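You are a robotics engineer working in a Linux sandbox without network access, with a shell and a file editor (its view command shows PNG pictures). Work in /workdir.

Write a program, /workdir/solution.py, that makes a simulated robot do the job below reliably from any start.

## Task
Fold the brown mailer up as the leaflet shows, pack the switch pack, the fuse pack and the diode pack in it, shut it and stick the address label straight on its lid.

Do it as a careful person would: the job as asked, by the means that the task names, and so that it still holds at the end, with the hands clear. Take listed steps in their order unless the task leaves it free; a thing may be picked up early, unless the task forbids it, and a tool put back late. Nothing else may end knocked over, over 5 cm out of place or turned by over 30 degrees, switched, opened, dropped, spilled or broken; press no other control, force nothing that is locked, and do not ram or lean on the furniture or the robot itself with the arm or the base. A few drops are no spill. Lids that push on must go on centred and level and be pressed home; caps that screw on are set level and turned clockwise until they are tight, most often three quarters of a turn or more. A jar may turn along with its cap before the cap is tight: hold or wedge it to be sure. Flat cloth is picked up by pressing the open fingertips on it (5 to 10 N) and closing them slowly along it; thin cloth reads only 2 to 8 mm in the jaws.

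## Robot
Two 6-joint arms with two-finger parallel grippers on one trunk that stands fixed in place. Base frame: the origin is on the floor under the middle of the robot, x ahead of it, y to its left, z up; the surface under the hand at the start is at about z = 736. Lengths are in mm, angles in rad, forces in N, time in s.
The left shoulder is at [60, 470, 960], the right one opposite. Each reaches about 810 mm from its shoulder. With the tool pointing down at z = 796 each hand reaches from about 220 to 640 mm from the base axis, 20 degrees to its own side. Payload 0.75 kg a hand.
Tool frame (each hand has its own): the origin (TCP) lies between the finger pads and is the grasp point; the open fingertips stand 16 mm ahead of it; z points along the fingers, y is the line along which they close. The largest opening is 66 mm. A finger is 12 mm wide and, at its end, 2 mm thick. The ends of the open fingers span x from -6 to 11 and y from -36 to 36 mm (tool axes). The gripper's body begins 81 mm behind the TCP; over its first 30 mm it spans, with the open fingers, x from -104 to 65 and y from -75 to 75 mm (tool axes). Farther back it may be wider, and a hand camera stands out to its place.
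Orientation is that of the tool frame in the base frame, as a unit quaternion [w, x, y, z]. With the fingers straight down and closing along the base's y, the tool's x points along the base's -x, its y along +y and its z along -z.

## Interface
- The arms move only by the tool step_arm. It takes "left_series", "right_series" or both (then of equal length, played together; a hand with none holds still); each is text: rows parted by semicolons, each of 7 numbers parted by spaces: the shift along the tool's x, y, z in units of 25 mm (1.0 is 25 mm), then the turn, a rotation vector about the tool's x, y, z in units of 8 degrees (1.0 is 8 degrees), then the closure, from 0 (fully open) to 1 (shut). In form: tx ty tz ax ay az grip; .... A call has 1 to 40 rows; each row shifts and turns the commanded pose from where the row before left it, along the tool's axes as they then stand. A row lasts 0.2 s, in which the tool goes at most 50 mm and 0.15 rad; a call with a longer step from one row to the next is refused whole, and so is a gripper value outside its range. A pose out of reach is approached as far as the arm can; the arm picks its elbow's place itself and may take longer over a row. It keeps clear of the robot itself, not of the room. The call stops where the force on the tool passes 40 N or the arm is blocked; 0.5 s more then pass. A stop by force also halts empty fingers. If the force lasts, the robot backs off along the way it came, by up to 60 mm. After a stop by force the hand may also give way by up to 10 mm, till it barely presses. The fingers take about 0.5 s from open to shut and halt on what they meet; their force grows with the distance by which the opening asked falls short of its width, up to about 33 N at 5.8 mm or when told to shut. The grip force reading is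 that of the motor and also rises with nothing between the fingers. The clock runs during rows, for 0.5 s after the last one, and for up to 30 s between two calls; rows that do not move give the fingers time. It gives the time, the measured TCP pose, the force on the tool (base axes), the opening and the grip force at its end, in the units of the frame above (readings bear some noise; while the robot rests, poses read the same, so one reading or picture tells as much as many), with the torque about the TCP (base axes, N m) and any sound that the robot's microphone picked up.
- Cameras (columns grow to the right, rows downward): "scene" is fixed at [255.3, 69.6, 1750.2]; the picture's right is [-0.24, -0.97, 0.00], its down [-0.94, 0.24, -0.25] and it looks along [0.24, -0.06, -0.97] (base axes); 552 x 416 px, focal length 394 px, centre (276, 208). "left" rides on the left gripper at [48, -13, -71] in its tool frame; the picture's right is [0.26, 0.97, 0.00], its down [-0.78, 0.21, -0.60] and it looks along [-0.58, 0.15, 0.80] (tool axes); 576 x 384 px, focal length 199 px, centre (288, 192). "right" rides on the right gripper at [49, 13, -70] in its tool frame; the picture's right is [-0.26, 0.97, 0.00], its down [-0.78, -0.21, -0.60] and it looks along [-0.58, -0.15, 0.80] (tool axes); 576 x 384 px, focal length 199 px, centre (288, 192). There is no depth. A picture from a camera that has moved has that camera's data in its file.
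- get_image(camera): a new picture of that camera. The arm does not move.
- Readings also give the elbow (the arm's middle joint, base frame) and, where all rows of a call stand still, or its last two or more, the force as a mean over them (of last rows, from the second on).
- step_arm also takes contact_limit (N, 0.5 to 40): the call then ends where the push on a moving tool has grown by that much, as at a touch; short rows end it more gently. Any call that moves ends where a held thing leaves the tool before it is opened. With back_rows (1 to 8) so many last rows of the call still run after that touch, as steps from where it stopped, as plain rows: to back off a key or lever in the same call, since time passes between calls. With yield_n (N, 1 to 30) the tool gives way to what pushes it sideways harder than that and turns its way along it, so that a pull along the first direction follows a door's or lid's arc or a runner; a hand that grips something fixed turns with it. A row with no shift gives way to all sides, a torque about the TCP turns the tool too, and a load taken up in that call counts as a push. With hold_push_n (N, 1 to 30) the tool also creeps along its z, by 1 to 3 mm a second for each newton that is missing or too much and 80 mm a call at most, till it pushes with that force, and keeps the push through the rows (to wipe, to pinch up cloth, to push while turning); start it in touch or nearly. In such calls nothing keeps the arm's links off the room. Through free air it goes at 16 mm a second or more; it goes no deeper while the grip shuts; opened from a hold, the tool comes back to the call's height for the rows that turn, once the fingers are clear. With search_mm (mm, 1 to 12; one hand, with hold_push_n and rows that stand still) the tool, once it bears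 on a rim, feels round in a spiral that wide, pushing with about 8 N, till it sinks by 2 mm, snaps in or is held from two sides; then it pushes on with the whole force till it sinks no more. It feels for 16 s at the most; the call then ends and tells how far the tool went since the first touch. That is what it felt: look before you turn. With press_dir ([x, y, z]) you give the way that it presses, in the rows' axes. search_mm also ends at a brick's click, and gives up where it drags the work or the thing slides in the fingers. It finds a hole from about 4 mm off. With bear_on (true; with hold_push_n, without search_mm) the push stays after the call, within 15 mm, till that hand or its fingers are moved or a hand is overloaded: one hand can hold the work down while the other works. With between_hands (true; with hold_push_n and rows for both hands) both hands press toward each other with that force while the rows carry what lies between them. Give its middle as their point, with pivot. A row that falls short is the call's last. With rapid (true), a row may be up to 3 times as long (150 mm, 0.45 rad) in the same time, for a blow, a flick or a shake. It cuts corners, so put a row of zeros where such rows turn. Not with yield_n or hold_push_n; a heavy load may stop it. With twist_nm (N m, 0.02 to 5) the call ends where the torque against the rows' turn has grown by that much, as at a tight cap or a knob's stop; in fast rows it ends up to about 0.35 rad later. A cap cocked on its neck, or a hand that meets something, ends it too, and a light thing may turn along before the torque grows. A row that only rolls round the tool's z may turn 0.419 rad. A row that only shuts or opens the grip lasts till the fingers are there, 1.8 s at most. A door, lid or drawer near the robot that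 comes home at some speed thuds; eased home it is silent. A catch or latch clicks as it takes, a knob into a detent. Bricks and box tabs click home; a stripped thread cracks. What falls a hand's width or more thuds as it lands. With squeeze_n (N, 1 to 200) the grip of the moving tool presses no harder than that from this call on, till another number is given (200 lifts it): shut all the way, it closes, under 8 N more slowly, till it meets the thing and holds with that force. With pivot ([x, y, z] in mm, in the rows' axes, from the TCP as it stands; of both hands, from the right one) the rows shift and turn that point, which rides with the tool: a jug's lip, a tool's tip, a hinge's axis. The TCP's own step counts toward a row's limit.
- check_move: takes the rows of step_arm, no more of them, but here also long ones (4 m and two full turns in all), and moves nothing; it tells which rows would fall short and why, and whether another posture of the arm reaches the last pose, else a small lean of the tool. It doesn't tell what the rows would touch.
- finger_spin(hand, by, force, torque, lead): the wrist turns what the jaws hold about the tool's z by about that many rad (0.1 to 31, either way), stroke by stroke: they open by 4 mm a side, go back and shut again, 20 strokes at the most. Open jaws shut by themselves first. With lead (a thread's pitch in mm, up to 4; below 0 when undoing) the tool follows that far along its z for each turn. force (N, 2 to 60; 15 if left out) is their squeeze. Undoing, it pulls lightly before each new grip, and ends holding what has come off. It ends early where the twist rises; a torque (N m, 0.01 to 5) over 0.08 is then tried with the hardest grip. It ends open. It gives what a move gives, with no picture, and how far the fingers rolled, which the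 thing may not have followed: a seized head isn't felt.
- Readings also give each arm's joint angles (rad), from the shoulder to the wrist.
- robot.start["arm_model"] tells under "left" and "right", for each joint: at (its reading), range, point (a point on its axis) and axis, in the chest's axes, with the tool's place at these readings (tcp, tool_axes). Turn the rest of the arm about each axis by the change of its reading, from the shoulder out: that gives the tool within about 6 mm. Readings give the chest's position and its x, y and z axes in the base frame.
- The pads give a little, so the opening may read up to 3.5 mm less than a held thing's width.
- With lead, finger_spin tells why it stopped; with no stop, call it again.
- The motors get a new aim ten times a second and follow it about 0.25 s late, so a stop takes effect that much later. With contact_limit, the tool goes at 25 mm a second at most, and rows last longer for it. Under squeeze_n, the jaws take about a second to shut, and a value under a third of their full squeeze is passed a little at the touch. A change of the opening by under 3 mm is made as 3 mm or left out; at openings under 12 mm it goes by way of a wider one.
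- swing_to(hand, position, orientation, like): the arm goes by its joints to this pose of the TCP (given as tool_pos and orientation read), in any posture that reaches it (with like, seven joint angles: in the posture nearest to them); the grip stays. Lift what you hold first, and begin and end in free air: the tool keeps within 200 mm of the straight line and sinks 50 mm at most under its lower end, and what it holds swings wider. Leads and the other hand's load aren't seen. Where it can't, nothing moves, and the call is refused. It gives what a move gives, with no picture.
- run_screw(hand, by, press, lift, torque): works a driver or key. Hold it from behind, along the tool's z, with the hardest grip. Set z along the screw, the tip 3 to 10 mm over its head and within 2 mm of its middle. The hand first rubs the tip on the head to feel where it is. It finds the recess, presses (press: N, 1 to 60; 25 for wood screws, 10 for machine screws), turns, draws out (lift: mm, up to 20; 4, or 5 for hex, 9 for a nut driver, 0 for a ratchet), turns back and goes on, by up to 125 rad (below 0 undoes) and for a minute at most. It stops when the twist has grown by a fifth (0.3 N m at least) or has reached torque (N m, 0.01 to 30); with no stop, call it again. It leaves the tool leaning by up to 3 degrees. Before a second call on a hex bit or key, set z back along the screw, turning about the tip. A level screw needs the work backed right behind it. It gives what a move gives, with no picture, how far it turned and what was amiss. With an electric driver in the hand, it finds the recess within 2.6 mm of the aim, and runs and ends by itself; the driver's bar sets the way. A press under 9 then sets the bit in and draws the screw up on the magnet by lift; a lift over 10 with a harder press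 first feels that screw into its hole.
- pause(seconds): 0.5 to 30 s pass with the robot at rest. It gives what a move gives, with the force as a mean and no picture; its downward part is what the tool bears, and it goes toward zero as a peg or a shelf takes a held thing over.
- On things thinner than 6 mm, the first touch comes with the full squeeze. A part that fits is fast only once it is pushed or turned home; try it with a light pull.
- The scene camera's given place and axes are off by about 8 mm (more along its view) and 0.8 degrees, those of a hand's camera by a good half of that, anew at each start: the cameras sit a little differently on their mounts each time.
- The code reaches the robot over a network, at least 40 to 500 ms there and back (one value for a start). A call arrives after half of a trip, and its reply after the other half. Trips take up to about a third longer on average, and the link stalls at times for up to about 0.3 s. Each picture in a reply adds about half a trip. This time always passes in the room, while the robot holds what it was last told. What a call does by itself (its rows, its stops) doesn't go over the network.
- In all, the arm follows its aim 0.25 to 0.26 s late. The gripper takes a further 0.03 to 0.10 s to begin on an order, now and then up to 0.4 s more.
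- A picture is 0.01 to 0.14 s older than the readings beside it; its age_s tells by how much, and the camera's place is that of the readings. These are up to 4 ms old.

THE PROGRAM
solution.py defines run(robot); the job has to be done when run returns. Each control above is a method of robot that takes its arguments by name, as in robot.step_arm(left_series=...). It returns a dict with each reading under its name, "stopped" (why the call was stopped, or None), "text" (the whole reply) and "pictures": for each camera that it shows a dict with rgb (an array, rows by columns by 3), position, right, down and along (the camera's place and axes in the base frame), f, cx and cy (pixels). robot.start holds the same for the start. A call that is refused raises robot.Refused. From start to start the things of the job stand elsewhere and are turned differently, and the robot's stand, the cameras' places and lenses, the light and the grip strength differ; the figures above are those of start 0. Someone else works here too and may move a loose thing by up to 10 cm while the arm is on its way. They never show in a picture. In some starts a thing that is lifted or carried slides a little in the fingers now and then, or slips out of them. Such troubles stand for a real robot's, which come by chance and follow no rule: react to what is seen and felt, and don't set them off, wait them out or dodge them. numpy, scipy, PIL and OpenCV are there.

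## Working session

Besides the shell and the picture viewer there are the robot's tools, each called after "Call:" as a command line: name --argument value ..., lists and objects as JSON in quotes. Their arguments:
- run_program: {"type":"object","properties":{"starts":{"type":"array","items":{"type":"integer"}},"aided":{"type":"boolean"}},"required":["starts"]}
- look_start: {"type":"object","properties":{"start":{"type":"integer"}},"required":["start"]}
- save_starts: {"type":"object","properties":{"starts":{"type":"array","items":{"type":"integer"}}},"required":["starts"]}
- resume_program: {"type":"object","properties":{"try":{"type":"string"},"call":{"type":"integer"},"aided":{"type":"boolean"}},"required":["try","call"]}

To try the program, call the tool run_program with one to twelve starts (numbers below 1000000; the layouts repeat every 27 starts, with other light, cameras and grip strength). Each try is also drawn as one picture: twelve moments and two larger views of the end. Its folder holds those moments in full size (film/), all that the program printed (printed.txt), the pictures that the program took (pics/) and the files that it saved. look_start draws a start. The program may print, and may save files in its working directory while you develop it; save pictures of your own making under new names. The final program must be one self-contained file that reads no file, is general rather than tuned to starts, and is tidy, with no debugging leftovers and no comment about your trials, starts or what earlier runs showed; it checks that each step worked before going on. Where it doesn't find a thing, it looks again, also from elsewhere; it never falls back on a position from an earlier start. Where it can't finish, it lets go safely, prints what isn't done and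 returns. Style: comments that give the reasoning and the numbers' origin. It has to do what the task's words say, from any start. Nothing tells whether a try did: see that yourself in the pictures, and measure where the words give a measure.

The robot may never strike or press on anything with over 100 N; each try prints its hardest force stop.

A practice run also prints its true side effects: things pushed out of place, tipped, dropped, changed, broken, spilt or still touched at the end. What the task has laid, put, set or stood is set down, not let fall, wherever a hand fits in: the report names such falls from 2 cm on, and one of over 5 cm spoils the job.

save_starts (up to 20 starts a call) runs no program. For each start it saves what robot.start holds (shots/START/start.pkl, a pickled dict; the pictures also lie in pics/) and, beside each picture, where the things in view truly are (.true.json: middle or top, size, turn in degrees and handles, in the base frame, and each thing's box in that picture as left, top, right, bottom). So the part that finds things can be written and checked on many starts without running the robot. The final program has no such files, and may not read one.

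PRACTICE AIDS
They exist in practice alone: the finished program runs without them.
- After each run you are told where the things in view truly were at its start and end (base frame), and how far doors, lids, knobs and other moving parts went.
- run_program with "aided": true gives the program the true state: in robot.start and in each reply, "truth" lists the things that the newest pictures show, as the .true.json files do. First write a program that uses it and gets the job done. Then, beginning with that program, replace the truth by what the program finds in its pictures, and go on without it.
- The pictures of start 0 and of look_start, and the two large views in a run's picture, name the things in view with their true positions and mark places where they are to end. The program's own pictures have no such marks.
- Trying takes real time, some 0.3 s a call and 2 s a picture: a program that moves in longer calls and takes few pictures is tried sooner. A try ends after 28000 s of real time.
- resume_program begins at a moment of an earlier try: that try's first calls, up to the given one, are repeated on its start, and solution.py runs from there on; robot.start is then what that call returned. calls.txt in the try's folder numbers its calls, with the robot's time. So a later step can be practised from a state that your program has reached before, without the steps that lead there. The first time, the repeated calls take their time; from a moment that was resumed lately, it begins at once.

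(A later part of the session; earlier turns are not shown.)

```bash
cd /workdir && cat src/20_mailer.py src/55_strokes.py src/70_folding.py
```

```text
# ---------------------------------------------------------------------------
# The mailer
# ---------------------------------------------------------------------------
# Its frame lies on the table under the middle of the bottom, with x along the
# long side and y toward the lid.  The outlines are the die-cut shape of the
# flat blank in that frame.  Hinges lie halfway up the card, and their angles
# count from flat (0) toward the finished box (90).

CARD = 3.0
MID = CARD / 2
SIDES, ENDS = {'right': 1, 'left': -1}, {'back': 1, 'front': -1}

Panel = namedtuple('Panel', 'parent hinge outward outline')


def mirrored(half):
    return half + [(-x, y) for x, y in half[::-1] if x]


def die_cut():
    panels = {}

    def add(name, parent, hinge, outward, outline, flip=(1, 1)):
        outline = np.array(outline, float) * flip
        if cv2.contourArea(outline.astype(np.float32), True) < 0:
            outline = outline[::-1]
        panels[name] = Panel(parent, np.r_[np.multiply(hinge, flip), MID],
                             np.r_[np.multiply(outward, flip), 0.0], outline)

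    # The bottom's angle is how far the mailer is tipped up about its back edge.
    add('bottom', None, (0, 51.5), (0, -1), mirrored([(83.2, -51.5), (83.2, 51.5)]))
    add('front wall', 'bottom', (0, -51.5), (0, -1),
        mirrored([(0, -103.3), (7.5, -106.2), (11.3, -114.3), (80, -114.3), (80, -51.5)]))
    add('back wall', 'bottom', (0, 51.5), (0, 1), mirrored([(80, 51.5), (80, 114.5)]))
    add('lid', 'back wall', (0, 114.5), (0, 1), mirrored([(72.3, 114.5), (72.3, 213.8)]))
    add('tuck', 'lid', (0, 213.8), (0, 1),
        mirrored([(67.5, 213.8), (67.5, 251), (64.9, 261), (57.5, 268.3), (47.5, 271)]))
    for side, sx in SIDES.items():
        for end, sy in ENDS.items():
            add(f'{side} {end} ear', f'{end} wall', (80, 83), (1, 0),
                [(80, 54.8), (124.5, 54.8), (127.5, 58), (127.5, 96.5), (102.5, 111.2), (80, 112.5)], (sx, sy))
        add(f'{side} outer wall', 'bottom', (83.2, 0), (1, 0),
            [(83.2, -53), (146.4, -53), (146.4, 53), (83.2, 53)], (sx, 1))
        add(f'{side} wall top', f'{side} outer wall', (146.4, 0), (1, 0),
            [(146.4, -49.5), (153, -49.5), (153, 49.5), (146.4, 49.5)], (sx, 1))
        add(f'{side} inner wall', f'{side} wall top', (153, 0), (1, 0),
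            [(153, -49), (215, -46), (215, 46), (153, 49)], (sx, 1))
        add(f'{side} wing', 'lid', (72.3, 163), (1, 0),
            [(72.3, 116.9), (88, 121.3), (98, 127), (112.3, 140.6), (125.9, 159.4), (125.9, 188.9),
             (72.3, 208.3)], (sx, 1))
    return panels


PANELS = die_cut()
NAMES = list(PANELS)


def hinge_axis(name):
    return np.cross(PANELS[name].outward, Z)


def carried_by(name):
    """The panel and all that hang on it."""
    return [name] + [n for child in NAMES if PANELS[child].parent == name for n in carried_by(child)]


def edge_samples(spacing=4.0):
    """Points along every panel's outline: their panel, place and outward normal."""
    rows = []
    for index, panel in enumerate(PANELS.values()):
        for a, b in zip(panel.outline, np.roll(panel.outline, -1, 0)):
            count = int(norm(b - a) / spacing)
            along = unit(b - a)
            rows += [[index, *(a + (b - a) * (k + 1) / (count + 1)), MID, along[1], -along[0], 0]
                     for k in range(count)]
    rows = np.array(rows)
    return rows[:, 0].astype(int), rows[:, 1:4], rows[:, 4:]


def panel_chart(scale=2, reach=280):
    """A function that tells which panel a point of the flat blank is on (-1: none)."""
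    chart = np.zeros((2 * reach * scale,) * 2, np.uint8)
    for index, panel in enumerate(PANELS.values()):
        cv2.fillPoly(chart, [np.rint((panel.outline + reach) * scale).astype(np.int32)], index + 1)

    def lookup(points):
        cell = np.clip(np.rint((points[..., :2] + reach) * scale), 0, len(chart) - 1).astype(int)
        return chart[cell[..., 1], cell[..., 0]].astype(int) - 1
    return lookup


def hull_sides(outline):
    """The outward normals of a convex hull's sides, and a point on each."""
    hull = cv2.convexHull(outline.astype(np.float32))[:, 0]
    hull = np.c_[hull, np.zeros(len(hull))]
    return unit(np.cross(np.roll(hull, -1, 0) - hull, Z)), hull


EDGE_PANEL, EDGE_POINT, EDGE_NORMAL = edge_samples()
panel_at = panel_chart()
PANEL_SIDES = {name: hull_sides(panel.outline) for name, panel in PANELS.items()}


class Mailer:
    """Where the mailer lies and how far each of its hinges is bent."""

    def __init__(self, pose=np.eye(4), angles=None):
        self.pose = pose
        self.angles = {**dict.fromkeys(NAMES, 0.0), **(angles or {})}
        self.frame = {None: pose}
        for name, panel in PANELS.items():
            self.frame[name] = self.frame[panel.parent] @ turn(hinge_axis(name), self.angles[name], panel.hinge)
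        self.frames = np.array([self.frame[name] for name in NAMES])

    def at(self, pose):
        return Mailer(pose, self.angles)

    def bent(self, angles):
        return Mailer(self.pose, {**self.angles, **angles})

    def slope(self, name):
        """The sum of the hinges' angles from the bottom out to this panel."""
        return self.angles[name] + self.slope(PANELS[name].parent) if name else 0.0

    def locked(self, side):
        """Whether this side's wall is rolled in all the way."""
        return self.slope(f'{side} inner wall') > 255

    def corners(self, name):
        outline = PANELS[name].outline
        return apply(self.frame[name], np.c_[outline, np.full(len(outline), MID)])

    def cast(self, eye, points):
        """For rays from the eye through the points: the first panel hit (-1: none)
        and how far behind the point that is."""
        back = inverse(self.frames)
        start = apply(back, eye)[:, None]
        ray = (points - eye) @ self.frames[:, :3, :3]
        share = (MID - start[..., 2]) / np.where(abs(ray[..., 2]) < 1e-9, 1e-9, ray[..., 2])
        hit = panel_at(start + share[..., None] * ray) == np.arange(len(NAMES))[:, None]
        share = np.where(hit & (share > 0), share, np.inf)
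        first = share.min(0)
        return np.where(first < np.inf, share.argmin(0), -1), (first - 1) * norm(points - eye)

    def distance(self, points, names=NAMES):
        """From each point to the nearest of these panels; it comes out a little short off their corners."""
        flat = np.ascontiguousarray(points.reshape(-1, 3).T, np.float32)
        nearest = np.full(flat.shape[1], np.inf, np.float32)
        for name in names:
            normals, corners = PANEL_SIDES[name]
            normals = rotate(self.frame[name], np.vstack([Z, normals]))
            offsets = dot(normals, apply(self.frame[name], np.vstack([MID * Z, corners])))
            beyond = np.float32(normals) @ flat - np.float32(offsets)[:, None]
            nearest = np.minimum(nearest, np.maximum(abs(beyond[0]) - MID, 0) ** 2 + beyond[1:].max(0, initial=0) ** 2)
        return np.sqrt(nearest).reshape(points.shape[:-1])
# ---------------------------------------------------------------------------
# Strokes: what a hand does, told in the mailer's frame
# ---------------------------------------------------------------------------
# A stroke can be made in many ways, with the hand leaning this way or that.
# All of them are worked out together, so that the arms can take their pick.

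DOWN = turn(Y, 180)
BOTH = (1, -1)
ALL_ROUND = np.arange(0, 360, 15)
TIPPING = 28.0  # lifting the front wall by that much leaves room for a fingertip under the sides

# axes: the tool's orientation.  spot: where it touches, on the flat blank.  finger: the
# one that touches (+-1, along the tool's y).  follow: the share of a panel's turn that the tool makes too.
Ways = namedtuple('Ways', 'axes spot finger follow cost')
# A pose on a stroke, for each way.  shape is how the mailer is bent by then;
# the hand has to be clear of all its panels but those named in touching.
Key = namedtuple('Key', 'tool gap shape touching speed push wait', defaults=((), 60.0, NO_PUSH, 0.0))


def leaning(azimuth, elevation, roll):
    """The orientation that has the wrist in this direction from the tip.  At roll 180
    the big camera is uppermost; at 90 the finger +1 is, at 270 the finger -1."""
    return turn(Z, azimuth) @ turn(Y, 90 - np.asarray(elevation)) @ DOWN @ turn(Z, -np.asarray(roll))


def all_ways(spots, azimuths, elevations, rolls, fingers=(1,), follows=(0,)):
    spot, azimuth, elevation, roll, finger, follow = map(np.array, zip(*itertools.product(
        spots, azimuths, elevations, rolls, fingers, follows)))
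    return Ways(leaning(azimuth, elevation, roll), spot.astype(float), finger, follow, np.zeros(len(spot)))


def some(ways, index):
    return Ways(*(values[index] for values in ways))


def fingertip(finger, gap):
    return TIP + np.multiply.outer(finger, Y) * gap / 2


def touching(axes, finger, gap, point, toward):
    """The tool pose in which the fingertip's corner that leads in this direction is at the point."""
    lead = np.clip(8 * rotate(inverse(axes), toward), -1, 1)
    return placed(axes, fingertip(finger, gap) + lead * (np.ptp(TIP_X) / 2, 0 if gap else 1.5, 0), point)


def backed_off(key, back=30.0, up=12.0):
    return key._replace(tool=shift(up * Z) @ key.tool @ shift(-back * Z), speed=100.0, push=NO_PUSH, wait=0.0)


class Stroke:
    """The ways in which keys_for(shape, ways) leaves the hand clear of table and mailer.
    The first two keys are free of the card; the third touches it or takes hold.
    Each of the variants gives other angles that some hinges may take meanwhile."""

    def __init__(self, shape, ways, keys_for, variants=()):
        self.keys_for = keys_for
        keys = keys_for(shape, ways)
        room, alive = np.full((2, len(ways.cost)), np.inf), np.arange(len(ways.cost))
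        varied = [key._replace(shape=key.shape.bent(angles)) for key in keys[2:] for angles in variants]
        for key in keys[len(keys) // 2:] + keys[:len(keys) // 2] + varied:
            hand = hand_balls(key.gap)
            balls = moved_balls(key.tool[alive], hand)
            gaps = np.minimum(key.shape.distance(balls[..., :3], [n for n in NAMES if n not in key.touching]) - hand[:, 3],
                              1.5 * (balls[..., 2] - hand[:, 3]))
            # The farther from the tips, the less sure is a ball's place relative to the card.
            # The first key is reached at speed and before a close look.
            shares = (gaps - 10) / 6 if key is keys[0] else (gaps + 1) / (np.minimum(0.17 * (TIP_Z - hand[:, 2]), 20) + 1)
            room[:, alive] = np.minimum(room[:, alive], [part.min(1) for part in np.split(shares, [20], 1)])
            alive = alive[room[:, alive].min(0) > 0.3]
        # A finger that brushes the card does less harm than the hand's body.
        self.ways = some(ways._replace(cost=ways.cost + [2, 5] @ np.maximum([[1.0], [1.25]] - room, 0) ** 2), alive)
        self.keys = [key._replace(tool=key.tool[alive]) for key in keys]

    def thinned(self, count):
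        """A copy with no more than that many ways, cheap ones by preference."""
        kept = np.argsort(self.ways.cost + np.random.default_rng(0).uniform(0, 3, len(self.ways.cost)))[:count]
        thin = copy.copy(self)
        thin.ways, thin.keys = some(self.ways, kept), [key._replace(tool=key.tool[kept]) for key in self.keys]
        return thin

    def single(self, index, shape):
        """The keys of one way, for the mailer's shape as it is known now."""
        return [key._replace(tool=key.tool[0]) for key in self.keys_for(shape, some(self.ways, [index]))]


def pressing(shape, spots, variants=(), push=-18 * Z):
    """The shut fingertips come down on one of these spots (in the mailer's frame)."""
    def keys_for(shape, ways):
        on = Key(touching(ways.axes, 1, 0, ways.spot, -Z), 0, shape, speed=12, push=push, wait=0.2)
        return [backed_off(on, 20, 25), backed_off(on, 0, 6), on]

    ways = all_ways(spots, ALL_ROUND[::2], (43, 54, 68), (90, 135, 180, 225, 270))
    return Stroke(shape, ways, keys_for, variants)


def flap_length(name):
    panel = PANELS[name]
    return ((panel.outline - panel.hinge[:2]) @ panel.outward[:2]).max()


def spots_on(name, out, along, z=0.0):
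    """Points of the blank that far out from a panel's hinge and along it; z = 0 is the underside."""
    panel = PANELS[name]
    return [panel.hinge * LEVEL + o * panel.outward + a * hinge_axis(name) + z * Z
            for o in np.atleast_1d(out) for a in along]


def astride(name, spots, skews, pitches=(0,), finger=-1):
    """Ways in which the hand points at a flat panel's hinge from outside, with a finger toward each face.
    The upper (1) or the lower (-1) finger does the work.  follow is how far the hand is pitched up about the hinge."""
    outward = PANELS[name].outward
    ways = all_ways(spots, heading(outward) + np.array(skews), [0], (90, 270), follows=pitches)
    return ways._replace(finger=finger * np.sign(ways.axes[:, 2, 1]), cost=3 + 3 * ways.axes[:, :3, 2] @ outward)


def on_the_way(shape, goals, step=18.0):
    """The shapes from this one through each of the goals, no more than a step apart in the sum of their angles."""
    shapes = [shape]
    for goal in goals:
        start = shapes[-1]
        count = int(sum(abs(angle - start.angles[n]) for n, angle in goal.items()) / step) + 1
        shapes += [start.bent({n: start.angles[n] + (angle - start.angles[n]) * k / count for n, angle in goal.items()})
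                   for k in range(1, count + 1)]
    return shapes


def raising(shape, name, along, goal, lift, shove, then=()):
    """Raise a flap that lies flat to the goal, at one of these places along its cut edge, which takes the force lift.
    If further goals are given, the finger lets go, slips under the flap and carries it on to them.

    No finger gets under card on a table.  But a steep finger that stands on the table and presses its pad
    against the cut edge carries it up by friction.  The blank yields to that push, and the arm falls back
    by some mm now and then; so the finger goes on shoving the blank toward the other hand while it rises."""
    outward, axis = PANELS[name].outward, hinge_axis(name)

    def keys_for(shape, ways):
        def key(bent, out, up=0.0, pitch=ways.follow, overlap=0.0, push=NO_PUSH, **more):
            frame = np.eye(4) if bent is shape else bent.frame[name]
            point = apply(frame, ways.spot - overlap * outward) + out * outward + up * Z
            return Key(touching(turn(axis, pitch) @ ways.axes, ways.finger, OPEN, point, -Z), OPEN, bent, (name,),
                       push=rotate(frame, push), **more)

        press, shapes = -shove * outward, on_the_way(shape, [goal], 13)[1:]
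        near = key(shape, 5, 6)
        keys = [backed_off(near, 20, 15), near, key(shape, 3.5, push=-4 * Z, speed=12, wait=0.2),
                key(shape, 0, push=press / 4 - 3 * Z, speed=8), key(shape, -2, push=press - 2 * Z, speed=4, wait=0.4)]
        keys += [key(bent, -2 - 8 * k / len(shapes), push=press + lift * Z, speed=25) for k, bent in enumerate(shapes, 1)]
        keys.append(key(shapes[-1], 10, 5))
        if then:
            keys += [key(shape, 10, 12, 48), key(shape, -6, 6, 48, 14)]
            keys += [key(bent, -6, 0, 48, 16, speed=100) for bent in on_the_way(shape, then, 36)[1:]]
            keys += [keys[-3], keys[-5]]
        return keys + [backed_off(keys[-1], 25, 10)]

    ways = astride(name, spots_on(name, flap_length(name), along, 0.6), (-24, -12, 0, 12, 24), (66, 74, 82))
    return Stroke(shape, ways._replace(cost=6 * ways.cost + (ways.follow < 70)), keys_for)


def under_edge(shape, name, ways, axes, face, gap=OPEN):
    """The tool pose in which a finger bears on a flap's underside with its tip at the way's spot; or, while
    the finger's face (given as a direction toward the tip) leans over the flap, with that face on the flap's edge."""
    panel, frame = PANELS[name], shape.frame[name]
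    overlap = flap_length(name) - (ways.spot - panel.hinge) @ panel.outward
    face = rotate(inverse(frame), face)
    lean = np.maximum(np.arctan2(-face[:, 2], -face @ panel.outward), 0)[:, None]
    point = ways.spot + overlap[:, None] * ((1 - np.cos(lean)) * panel.outward - np.sin(lean) * Z)
    return touching(axes, ways.finger, gap, apply(frame, point), frame[:3, 2])


def tipped(shape):
    """How the mailer hangs when its front wall is lifted by TIPPING."""
    angle = np.degrees(np.arcsin(TIPPING / flap_length('bottom')))
    return shape.bent({'bottom': angle, 'front wall': 90 - angle})


def scooping(shape, name, along, hinge, goal, rest):
    """A finger slips under a flap while the mailer is tipped, and bends the hinge to the goal and back to rest."""
    outward, axis = PANELS[name].outward, hinge_axis(name)

    def keys_for(shape, ways):
        def key(angle, **more):
            bent, pitch = shape.bent({hinge: angle}), turn(axis, 36 + ways.follow * angle)
            return Key(under_edge(bent, name, ways, pitch @ ways.axes, rotate(pitch, -outward)), OPEN, bent, (name, hinge), **more)

        under = Key(touching(key(0).tool, ways.finger, OPEN, ways.spot + 10 * outward + 6 * Z, -Z), OPEN, tipped(shape), (name,), 40)
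        near = under._replace(tool=shift(20 * outward) @ under.tool)
        arc = [key(angle) for angle in (*np.linspace(20, goal, 6), (goal + rest) / 2, rest)]
        return [backed_off(near, 20, 15), near, under, *arc, backed_off(arc[-1])]

    spots = spots_on(name, flap_length(name) - 20, along)
    return Stroke(shape, astride(name, spots, range(-36, 37, 12), (0, 0.12, 0.25)), keys_for)


def rolling(shape, names, along, stages):
    """Take the corner of a flap that is bent to an L between the fingers.  The lower finger slips under its
    foot while the mailer is tipped and sets that upright; then the hand swings over the top and shuts.
    A stage gives the hinges' angles, the hand's pitch, how far the finger reaches past the corner, and the opening."""
    foot = names[0]
    outward, axis = PANELS[foot].outward, hinge_axis(foot)
    sandwich = [*names, *(n for n in NAMES if n.endswith('ear'))]

    def keys_for(shape, ways):
        def key(angles, pitch, depth, gap, **more):
            bent = shape.bent(dict(zip(names, angles)))
            point = apply(bent.frame[foot], ways.spot - depth * (outward + max(-cosd(pitch), 0) * Z))
            return Key(placed(turn(axis, pitch) @ ways.axes, fingertip(ways.finger, gap), point), gap, bent, sandwich, **more)

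        arc = [key(*stage, speed=60 if stage[1] < 90 else 14) for stage in stages]
        near = backed_off(arc[0], 20, 0)
        if arc[0].shape.angles[foot] == 0:
            arc[0] = arc[0]._replace(tool=shift(7 * Z - (ways.spot + 22) * Y) @ arc[0].tool, shape=tipped(arc[0].shape))
            near = arc[0]._replace(tool=shift(72 * outward) @ arc[0].tool, shape=tipped(shape))
        off = arc[-1]._replace(gap=30.0, wait=0.6, speed=60)
        return [backed_off(near, 15, 10), near, *arc, arc[-1]._replace(gap=0.0, wait=1.6), off, backed_off(off, 85, 0)]

    return Stroke(shape, astride(foot, spots_on(foot, flap_length(foot), along), range(-36, 37, 6)), keys_for)


def doubling(shape, name, base, ways, goals, dwell):
    """Fold a flap over until it lies on the base panel, from the side of the fold: one finger pushes it round,
    the other stays just behind the base, and the hand shuts on the two.  Each goal gives the hinges' angles
    and how much nearer to the fold than its spot the finger bears by then.  follow is how far the hand turns."""
    sandwich = [name, PANELS[name].parent, base] + [n for n in NAMES if n.endswith('ear')]

    def keys_for(shape, ways):
        shapes, nearer = [shape], [0.0]
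        for angles, by in goals:
            leg = on_the_way(shapes[-1], [angles], 24)[1:]
            shapes, nearer = shapes + leg, nearer + [*np.linspace(nearer[-1], by, len(leg) + 1)[1:]]
        arc = []
        for bent, by in zip(shapes, nearer):
            left = shapes[-1].slope(name) - bent.slope(name)
            frame = shapes[-1].frame[base] @ turn(hinge_axis(name), -np.clip(left - 15, 0, ways.follow))
            axes, across = frame @ ways.axes, frame[:, :3, 2]
            here = ways._replace(spot=ways.spot - by * PANELS[name].outward)
            height = apply(inverse(bent.frame[base]) @ bent.frame[name], here.spot[0])[2]
            gap = min((height + 2) / (across[0] @ bent.frame[base][:3, 2]), OPEN) * (left < 200)
            tool = under_edge(bent, name, here, axes, axes[:, :3, 2] - FINGER_TAPER * across, gap)
            arc.append(Key(tool, gap, bent, sandwich, speed=22 if left < 150 else 60))
        near = arc[0]._replace(tool=arc[0].tool @ shift(-8 * Z))
        off = arc[-1]._replace(tool=arc[-1].tool @ shift(-4 * Z), gap=36.0, wait=0.4)
        return [backed_off(near), near, *arc, arc[-1]._replace(gap=0.0, wait=dwell), off,
                backed_off(off, 25, 0)._replace(gap=OPEN, speed=50), backed_off(off, 70, 0)._replace(gap=OPEN)]

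    return Stroke(shape, ways, keys_for)


def sweeping(shape, name, ways, hinge, goal, dwell, rest, rubbing, haste=1.0, slide=NO_PUSH, force=0.0, heel=0.0, variants=()):
    """The shut fingers push a panel's underside until the hinge is bent to the goal, dwell, and ease off to rest.
    Meanwhile the hand tips about the mailer's x, haste times faster than the panel, and its tips slide on the panel.
    They bear with their very end, or with their flank as far back as heel."""
    def keys_for(shape, ways):
        now = shape.angles[hinge]

        def key(angle, off=0.0, out=True):
            bent, share = shape.bent({hinge: angle}), (angle - now) / (goal - now)
            frame = bent.frame[name]
            axes = turn(X, ways.follow * min(haste * share, 1)) @ ways.axes
            point = apply(frame, ways.spot + (min(1.5 * share, 1) if out else 1) * slide - (off + FINGER_TAPER * heel) * Z)
            return Key(touching(axes, 1, 0, point, frame[:3, 2]) @ shift(heel * Z), 0, bent, rubbing,
                       push=force * share * (not off) * frame[:3, 2])

        arc = [key(angle) for angle in np.linspace(now, goal, 9)[1:]]
        home = [key(angle, out=False) for angle in np.linspace(goal, rest, 4)[1:-1]] + [key(rest, 6, False)]
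        return [backed_off(key(now, 20), 40), key(now, 6), *arc[:-1], arc[-1]._replace(wait=dwell), *home, backed_off(home[-1])]

    return Stroke(shape, ways, keys_for, variants)


def pinching(shape, name, spots, goals=(), dwell=0.0, rubbing=(), push=NO_PUSH, upright=None):
    """Take a flap by its faces, lead it through these goals, dwelling at the last but one, and let go.
    No second hand is needed: the table takes the hinge's moment under the rest of the blank."""
    def keys_for(shape, ways):
        def key(bent, gap=0.0, **more):
            return Key(bent.frame[name] @ placed(ways.axes, TIP, ways.spot), gap, bent, (name, *rubbing), **more)

        # The hand cannot lie flatter than 38 degrees; a lower flap is scooped up by the closing fingers.
        held = shape.bent(upright or {name: shape.angles[name] + max(38 - shape.slope(name), 0)})
        lack = abs(held.slope(name) - shape.slope(name))
        keys = [key(held, min(28 + 1.7 * lack, OPEN))._replace(shape=shape, touching=()), key(held, wait=1.0, push=push)]
        for goal in goals:
            if goal is goals[-1]:
                keys[-1] = keys[-1]._replace(wait=keys[-1].wait + dwell)
            keys += map(key, on_the_way(keys[-1].shape, [goal])[1:])
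        keys.append(key(keys[-1].shape, 36 if goals else keys[0].gap, wait=0.6))
        return [backed_off(keys[0], 40, 5), *keys, backed_off(keys[-1], 40, 5)]

    return Stroke(shape, astride(name, spots, np.arange(-50, 51, 12.5)), keys_for)


def handles(shape):
    """The pinches by which the mailer can be towed."""
    grips = {'front wall': spots_on('front wall', 42, (-55, -28, 28, 55), MID)}
    for side in SIDES:
        if shape.locked(side):
            grips[f'{side} outer wall'] = spots_on(f'{side} outer wall', 45, (-25, 0, 25), 4.8)
        elif shape.slope(f'{side} outer wall') < 10:
            grips[f'{side} inner wall'] = spots_on(f'{side} inner wall', 42, (-28, 0, 28), MID)
    return [pinching(shape, name, spots) for name, spots in grips.items() if shape.slope(name) > 16]
# ---------------------------------------------------------------------------
# The folds
# ---------------------------------------------------------------------------

UPPER_ROLLS = (90, 135, 180, 225, 270)


def on_card(xs, ys):
    return [(sign * x, y, CARD) for sign in BOTH for x in xs for y in ys]


def out_of_line(across, limit):
    """A push that is far to one side of the hold spins the blank or twists it up."""
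    return lambda a, b: ((a - b) @ across / limit) ** 4


def tip_up(shape):
    """With the back wall held down, all that lies before it is one long lever."""
    first, last = ({'bottom': angle, 'back wall': angle, 'front wall': 8} for angle in (32, 92))
    return Task([raising(shape, 'front wall', (-50, -25, 25, 50), first, 1.8, 9, [last]),
                 pressing(shape, on_card((10, 35, 60), (70, 78)), [last], -18 * Z - 4 * Y)], out_of_line(X, 45))


# A crease springs back by nearly half, so a wall is folded until its ears meet the sides, and held there.
WALL_CREASE = 138


def fold_front_wall(shape):
    """Take the front wall while the blank is tipped up, set the bottom down and bend the wall against the table."""
    goals = {'bottom': 0, 'front wall': max(shape.slope('front wall'), 55)}, {'front wall': WALL_CREASE}, {'front wall': 88}
    return Task([pinching(shape, 'front wall', spots_on('front wall', 42, (-55, -28, 28, 55), MID), goals, 12, carried_by('back wall'))])


def fold_back_wall(shape):
    """The finger starts high on the lid and slides toward its hinge, so as not to break that one."""
    ways = all_ways(spots_on('lid', 85, (-58, -25, 25, 58)), np.arange(30, 151, 15), (15, 22, 30, 42),
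                    UPPER_ROLLS, follows=(20, 36, 52, 68))
    stroke = sweeping(shape, 'lid', ways, 'back wall', WALL_CREASE + 5, 20, 85, ['front wall'], slide=-50 * Y, force=3)
    holder = pressing(shape, on_card([140], (-25, 0, 25)), [{'back wall': a} for a in (120, 145)], 3 * Y - 20 * Z)
    return Task([stroke, holder], out_of_line(X, 90))


def holding_front(shape, side, places=(-28, -45, -62), slope=91, toward=0.0):
    """A pinch on the front wall, at one of these distances from its middle toward the side that is worked on."""
    spots = [(SIDES[side] * x, -94, MID) for x in places]
    return pinching(shape, 'front wall', spots, push=toward * SIDES[side] * X - 12 * Z, upright={'front wall': slope})


EAR_CREASE = 146


def fold_back_ear(shape, side):
    """The wing stands over this ear, so the hand comes from the side and soon ducks in front of the wing.
    It pushes low down, where it hardly bends the wall."""
    name, sx = f'{side} back ear', SIDES[side]
    ways = all_ways([(118 * sx, 69, 0)], 90 - sx * np.array([60, 70, 80, 90]), (35, 40, 45, 50, 56), ALL_ROUND, follows=(15, 25, 35, 45))
    return Task([sweeping(shape, name, ways, name, EAR_CREASE, 6, 78, [name], haste=2.7, variants=[{'back wall': 92}]),
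                 holding_front(shape, side)])


def fold_front_ear(shape, side):
    """This ear is open from above, so the flank of the fingers can push its top edge round."""
    name = f'{side} front ear'
    ways = all_ways([(114 * SIDES[side], -104.5, 0)], ALL_ROUND[::2], (66, 78), ALL_ROUND[::2])
    return Task([sweeping(shape.bent({'front wall': 91}), name, ways, name, EAR_CREASE, 6, 84, [name, f'{side} back ear'], heel=16),
                 holding_front(shape, side)])


def side_panels(side):
    return [f'{side} {part}' for part in ('outer wall', 'wall top', 'inner wall')]


def side_angles(side, *angles):
    return dict(zip(side_panels(side), angles))


def crease_top(shape, side):
    """Of the two creases at a side's top, the outer one has to be the softer, or the tab stays above its slot.
    It is broken while the front ear still sticks out and keeps the outer wall flat."""
    _, top, inner = side_panels(side)
    return Task([scooping(shape, inner, SIDES[side] * np.array([20, 30]), top, 122, 50),
                 holding_front(shape, side, (20, 35, -20), 85, 2)], lift=TIPPING)


def right_back_wall(shape):
    """The ears fit under a side's top only while the walls are upright.  Friction in its crease keeps a wall nearly so."""
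    upright = {'back wall': 92, 'lid': shape.angles['lid'] + 3}
    return Task([pinching(shape, 'tuck', spots_on('tuck', 36, (-40, 0, 40), MID), (upright, {'back wall': 88, 'lid': shape.angles['lid']}), 2)])


def roll_side(shape, side):
    stages = (((0, 135, 0), 33, 8, 60), ((22, 115, 0), 33, 13, 56), ((45, 95, 0), 34, 15, 54), ((70, 76, 0), 38, 15, 54),
              ((90, 74, 0), 44, 15, 54), ((90, 82, 0), 62, 17, 52), ((90, 92, 14), 78, 22, 50), ((90, 92, 38), 90, 31, 45),
              ((90, 92, 58), 90, 43, 34), ((90, 85, 80), 90, 50, 23), ((90, 90, 90), 90, 52, 10))
    now = min(shape.angles[f'{side} outer wall'], 50)
    stages = [stage for stage in stages if stage[0][0] > now - 22]
    return Task([rolling(shape.bent({'front wall': 91}), side_panels(side), range(-20, 21, 5), stages),
                 holding_front(shape, side, (-20, -35, -50), toward=2)], lift=TIPPING * (now < 22))
```

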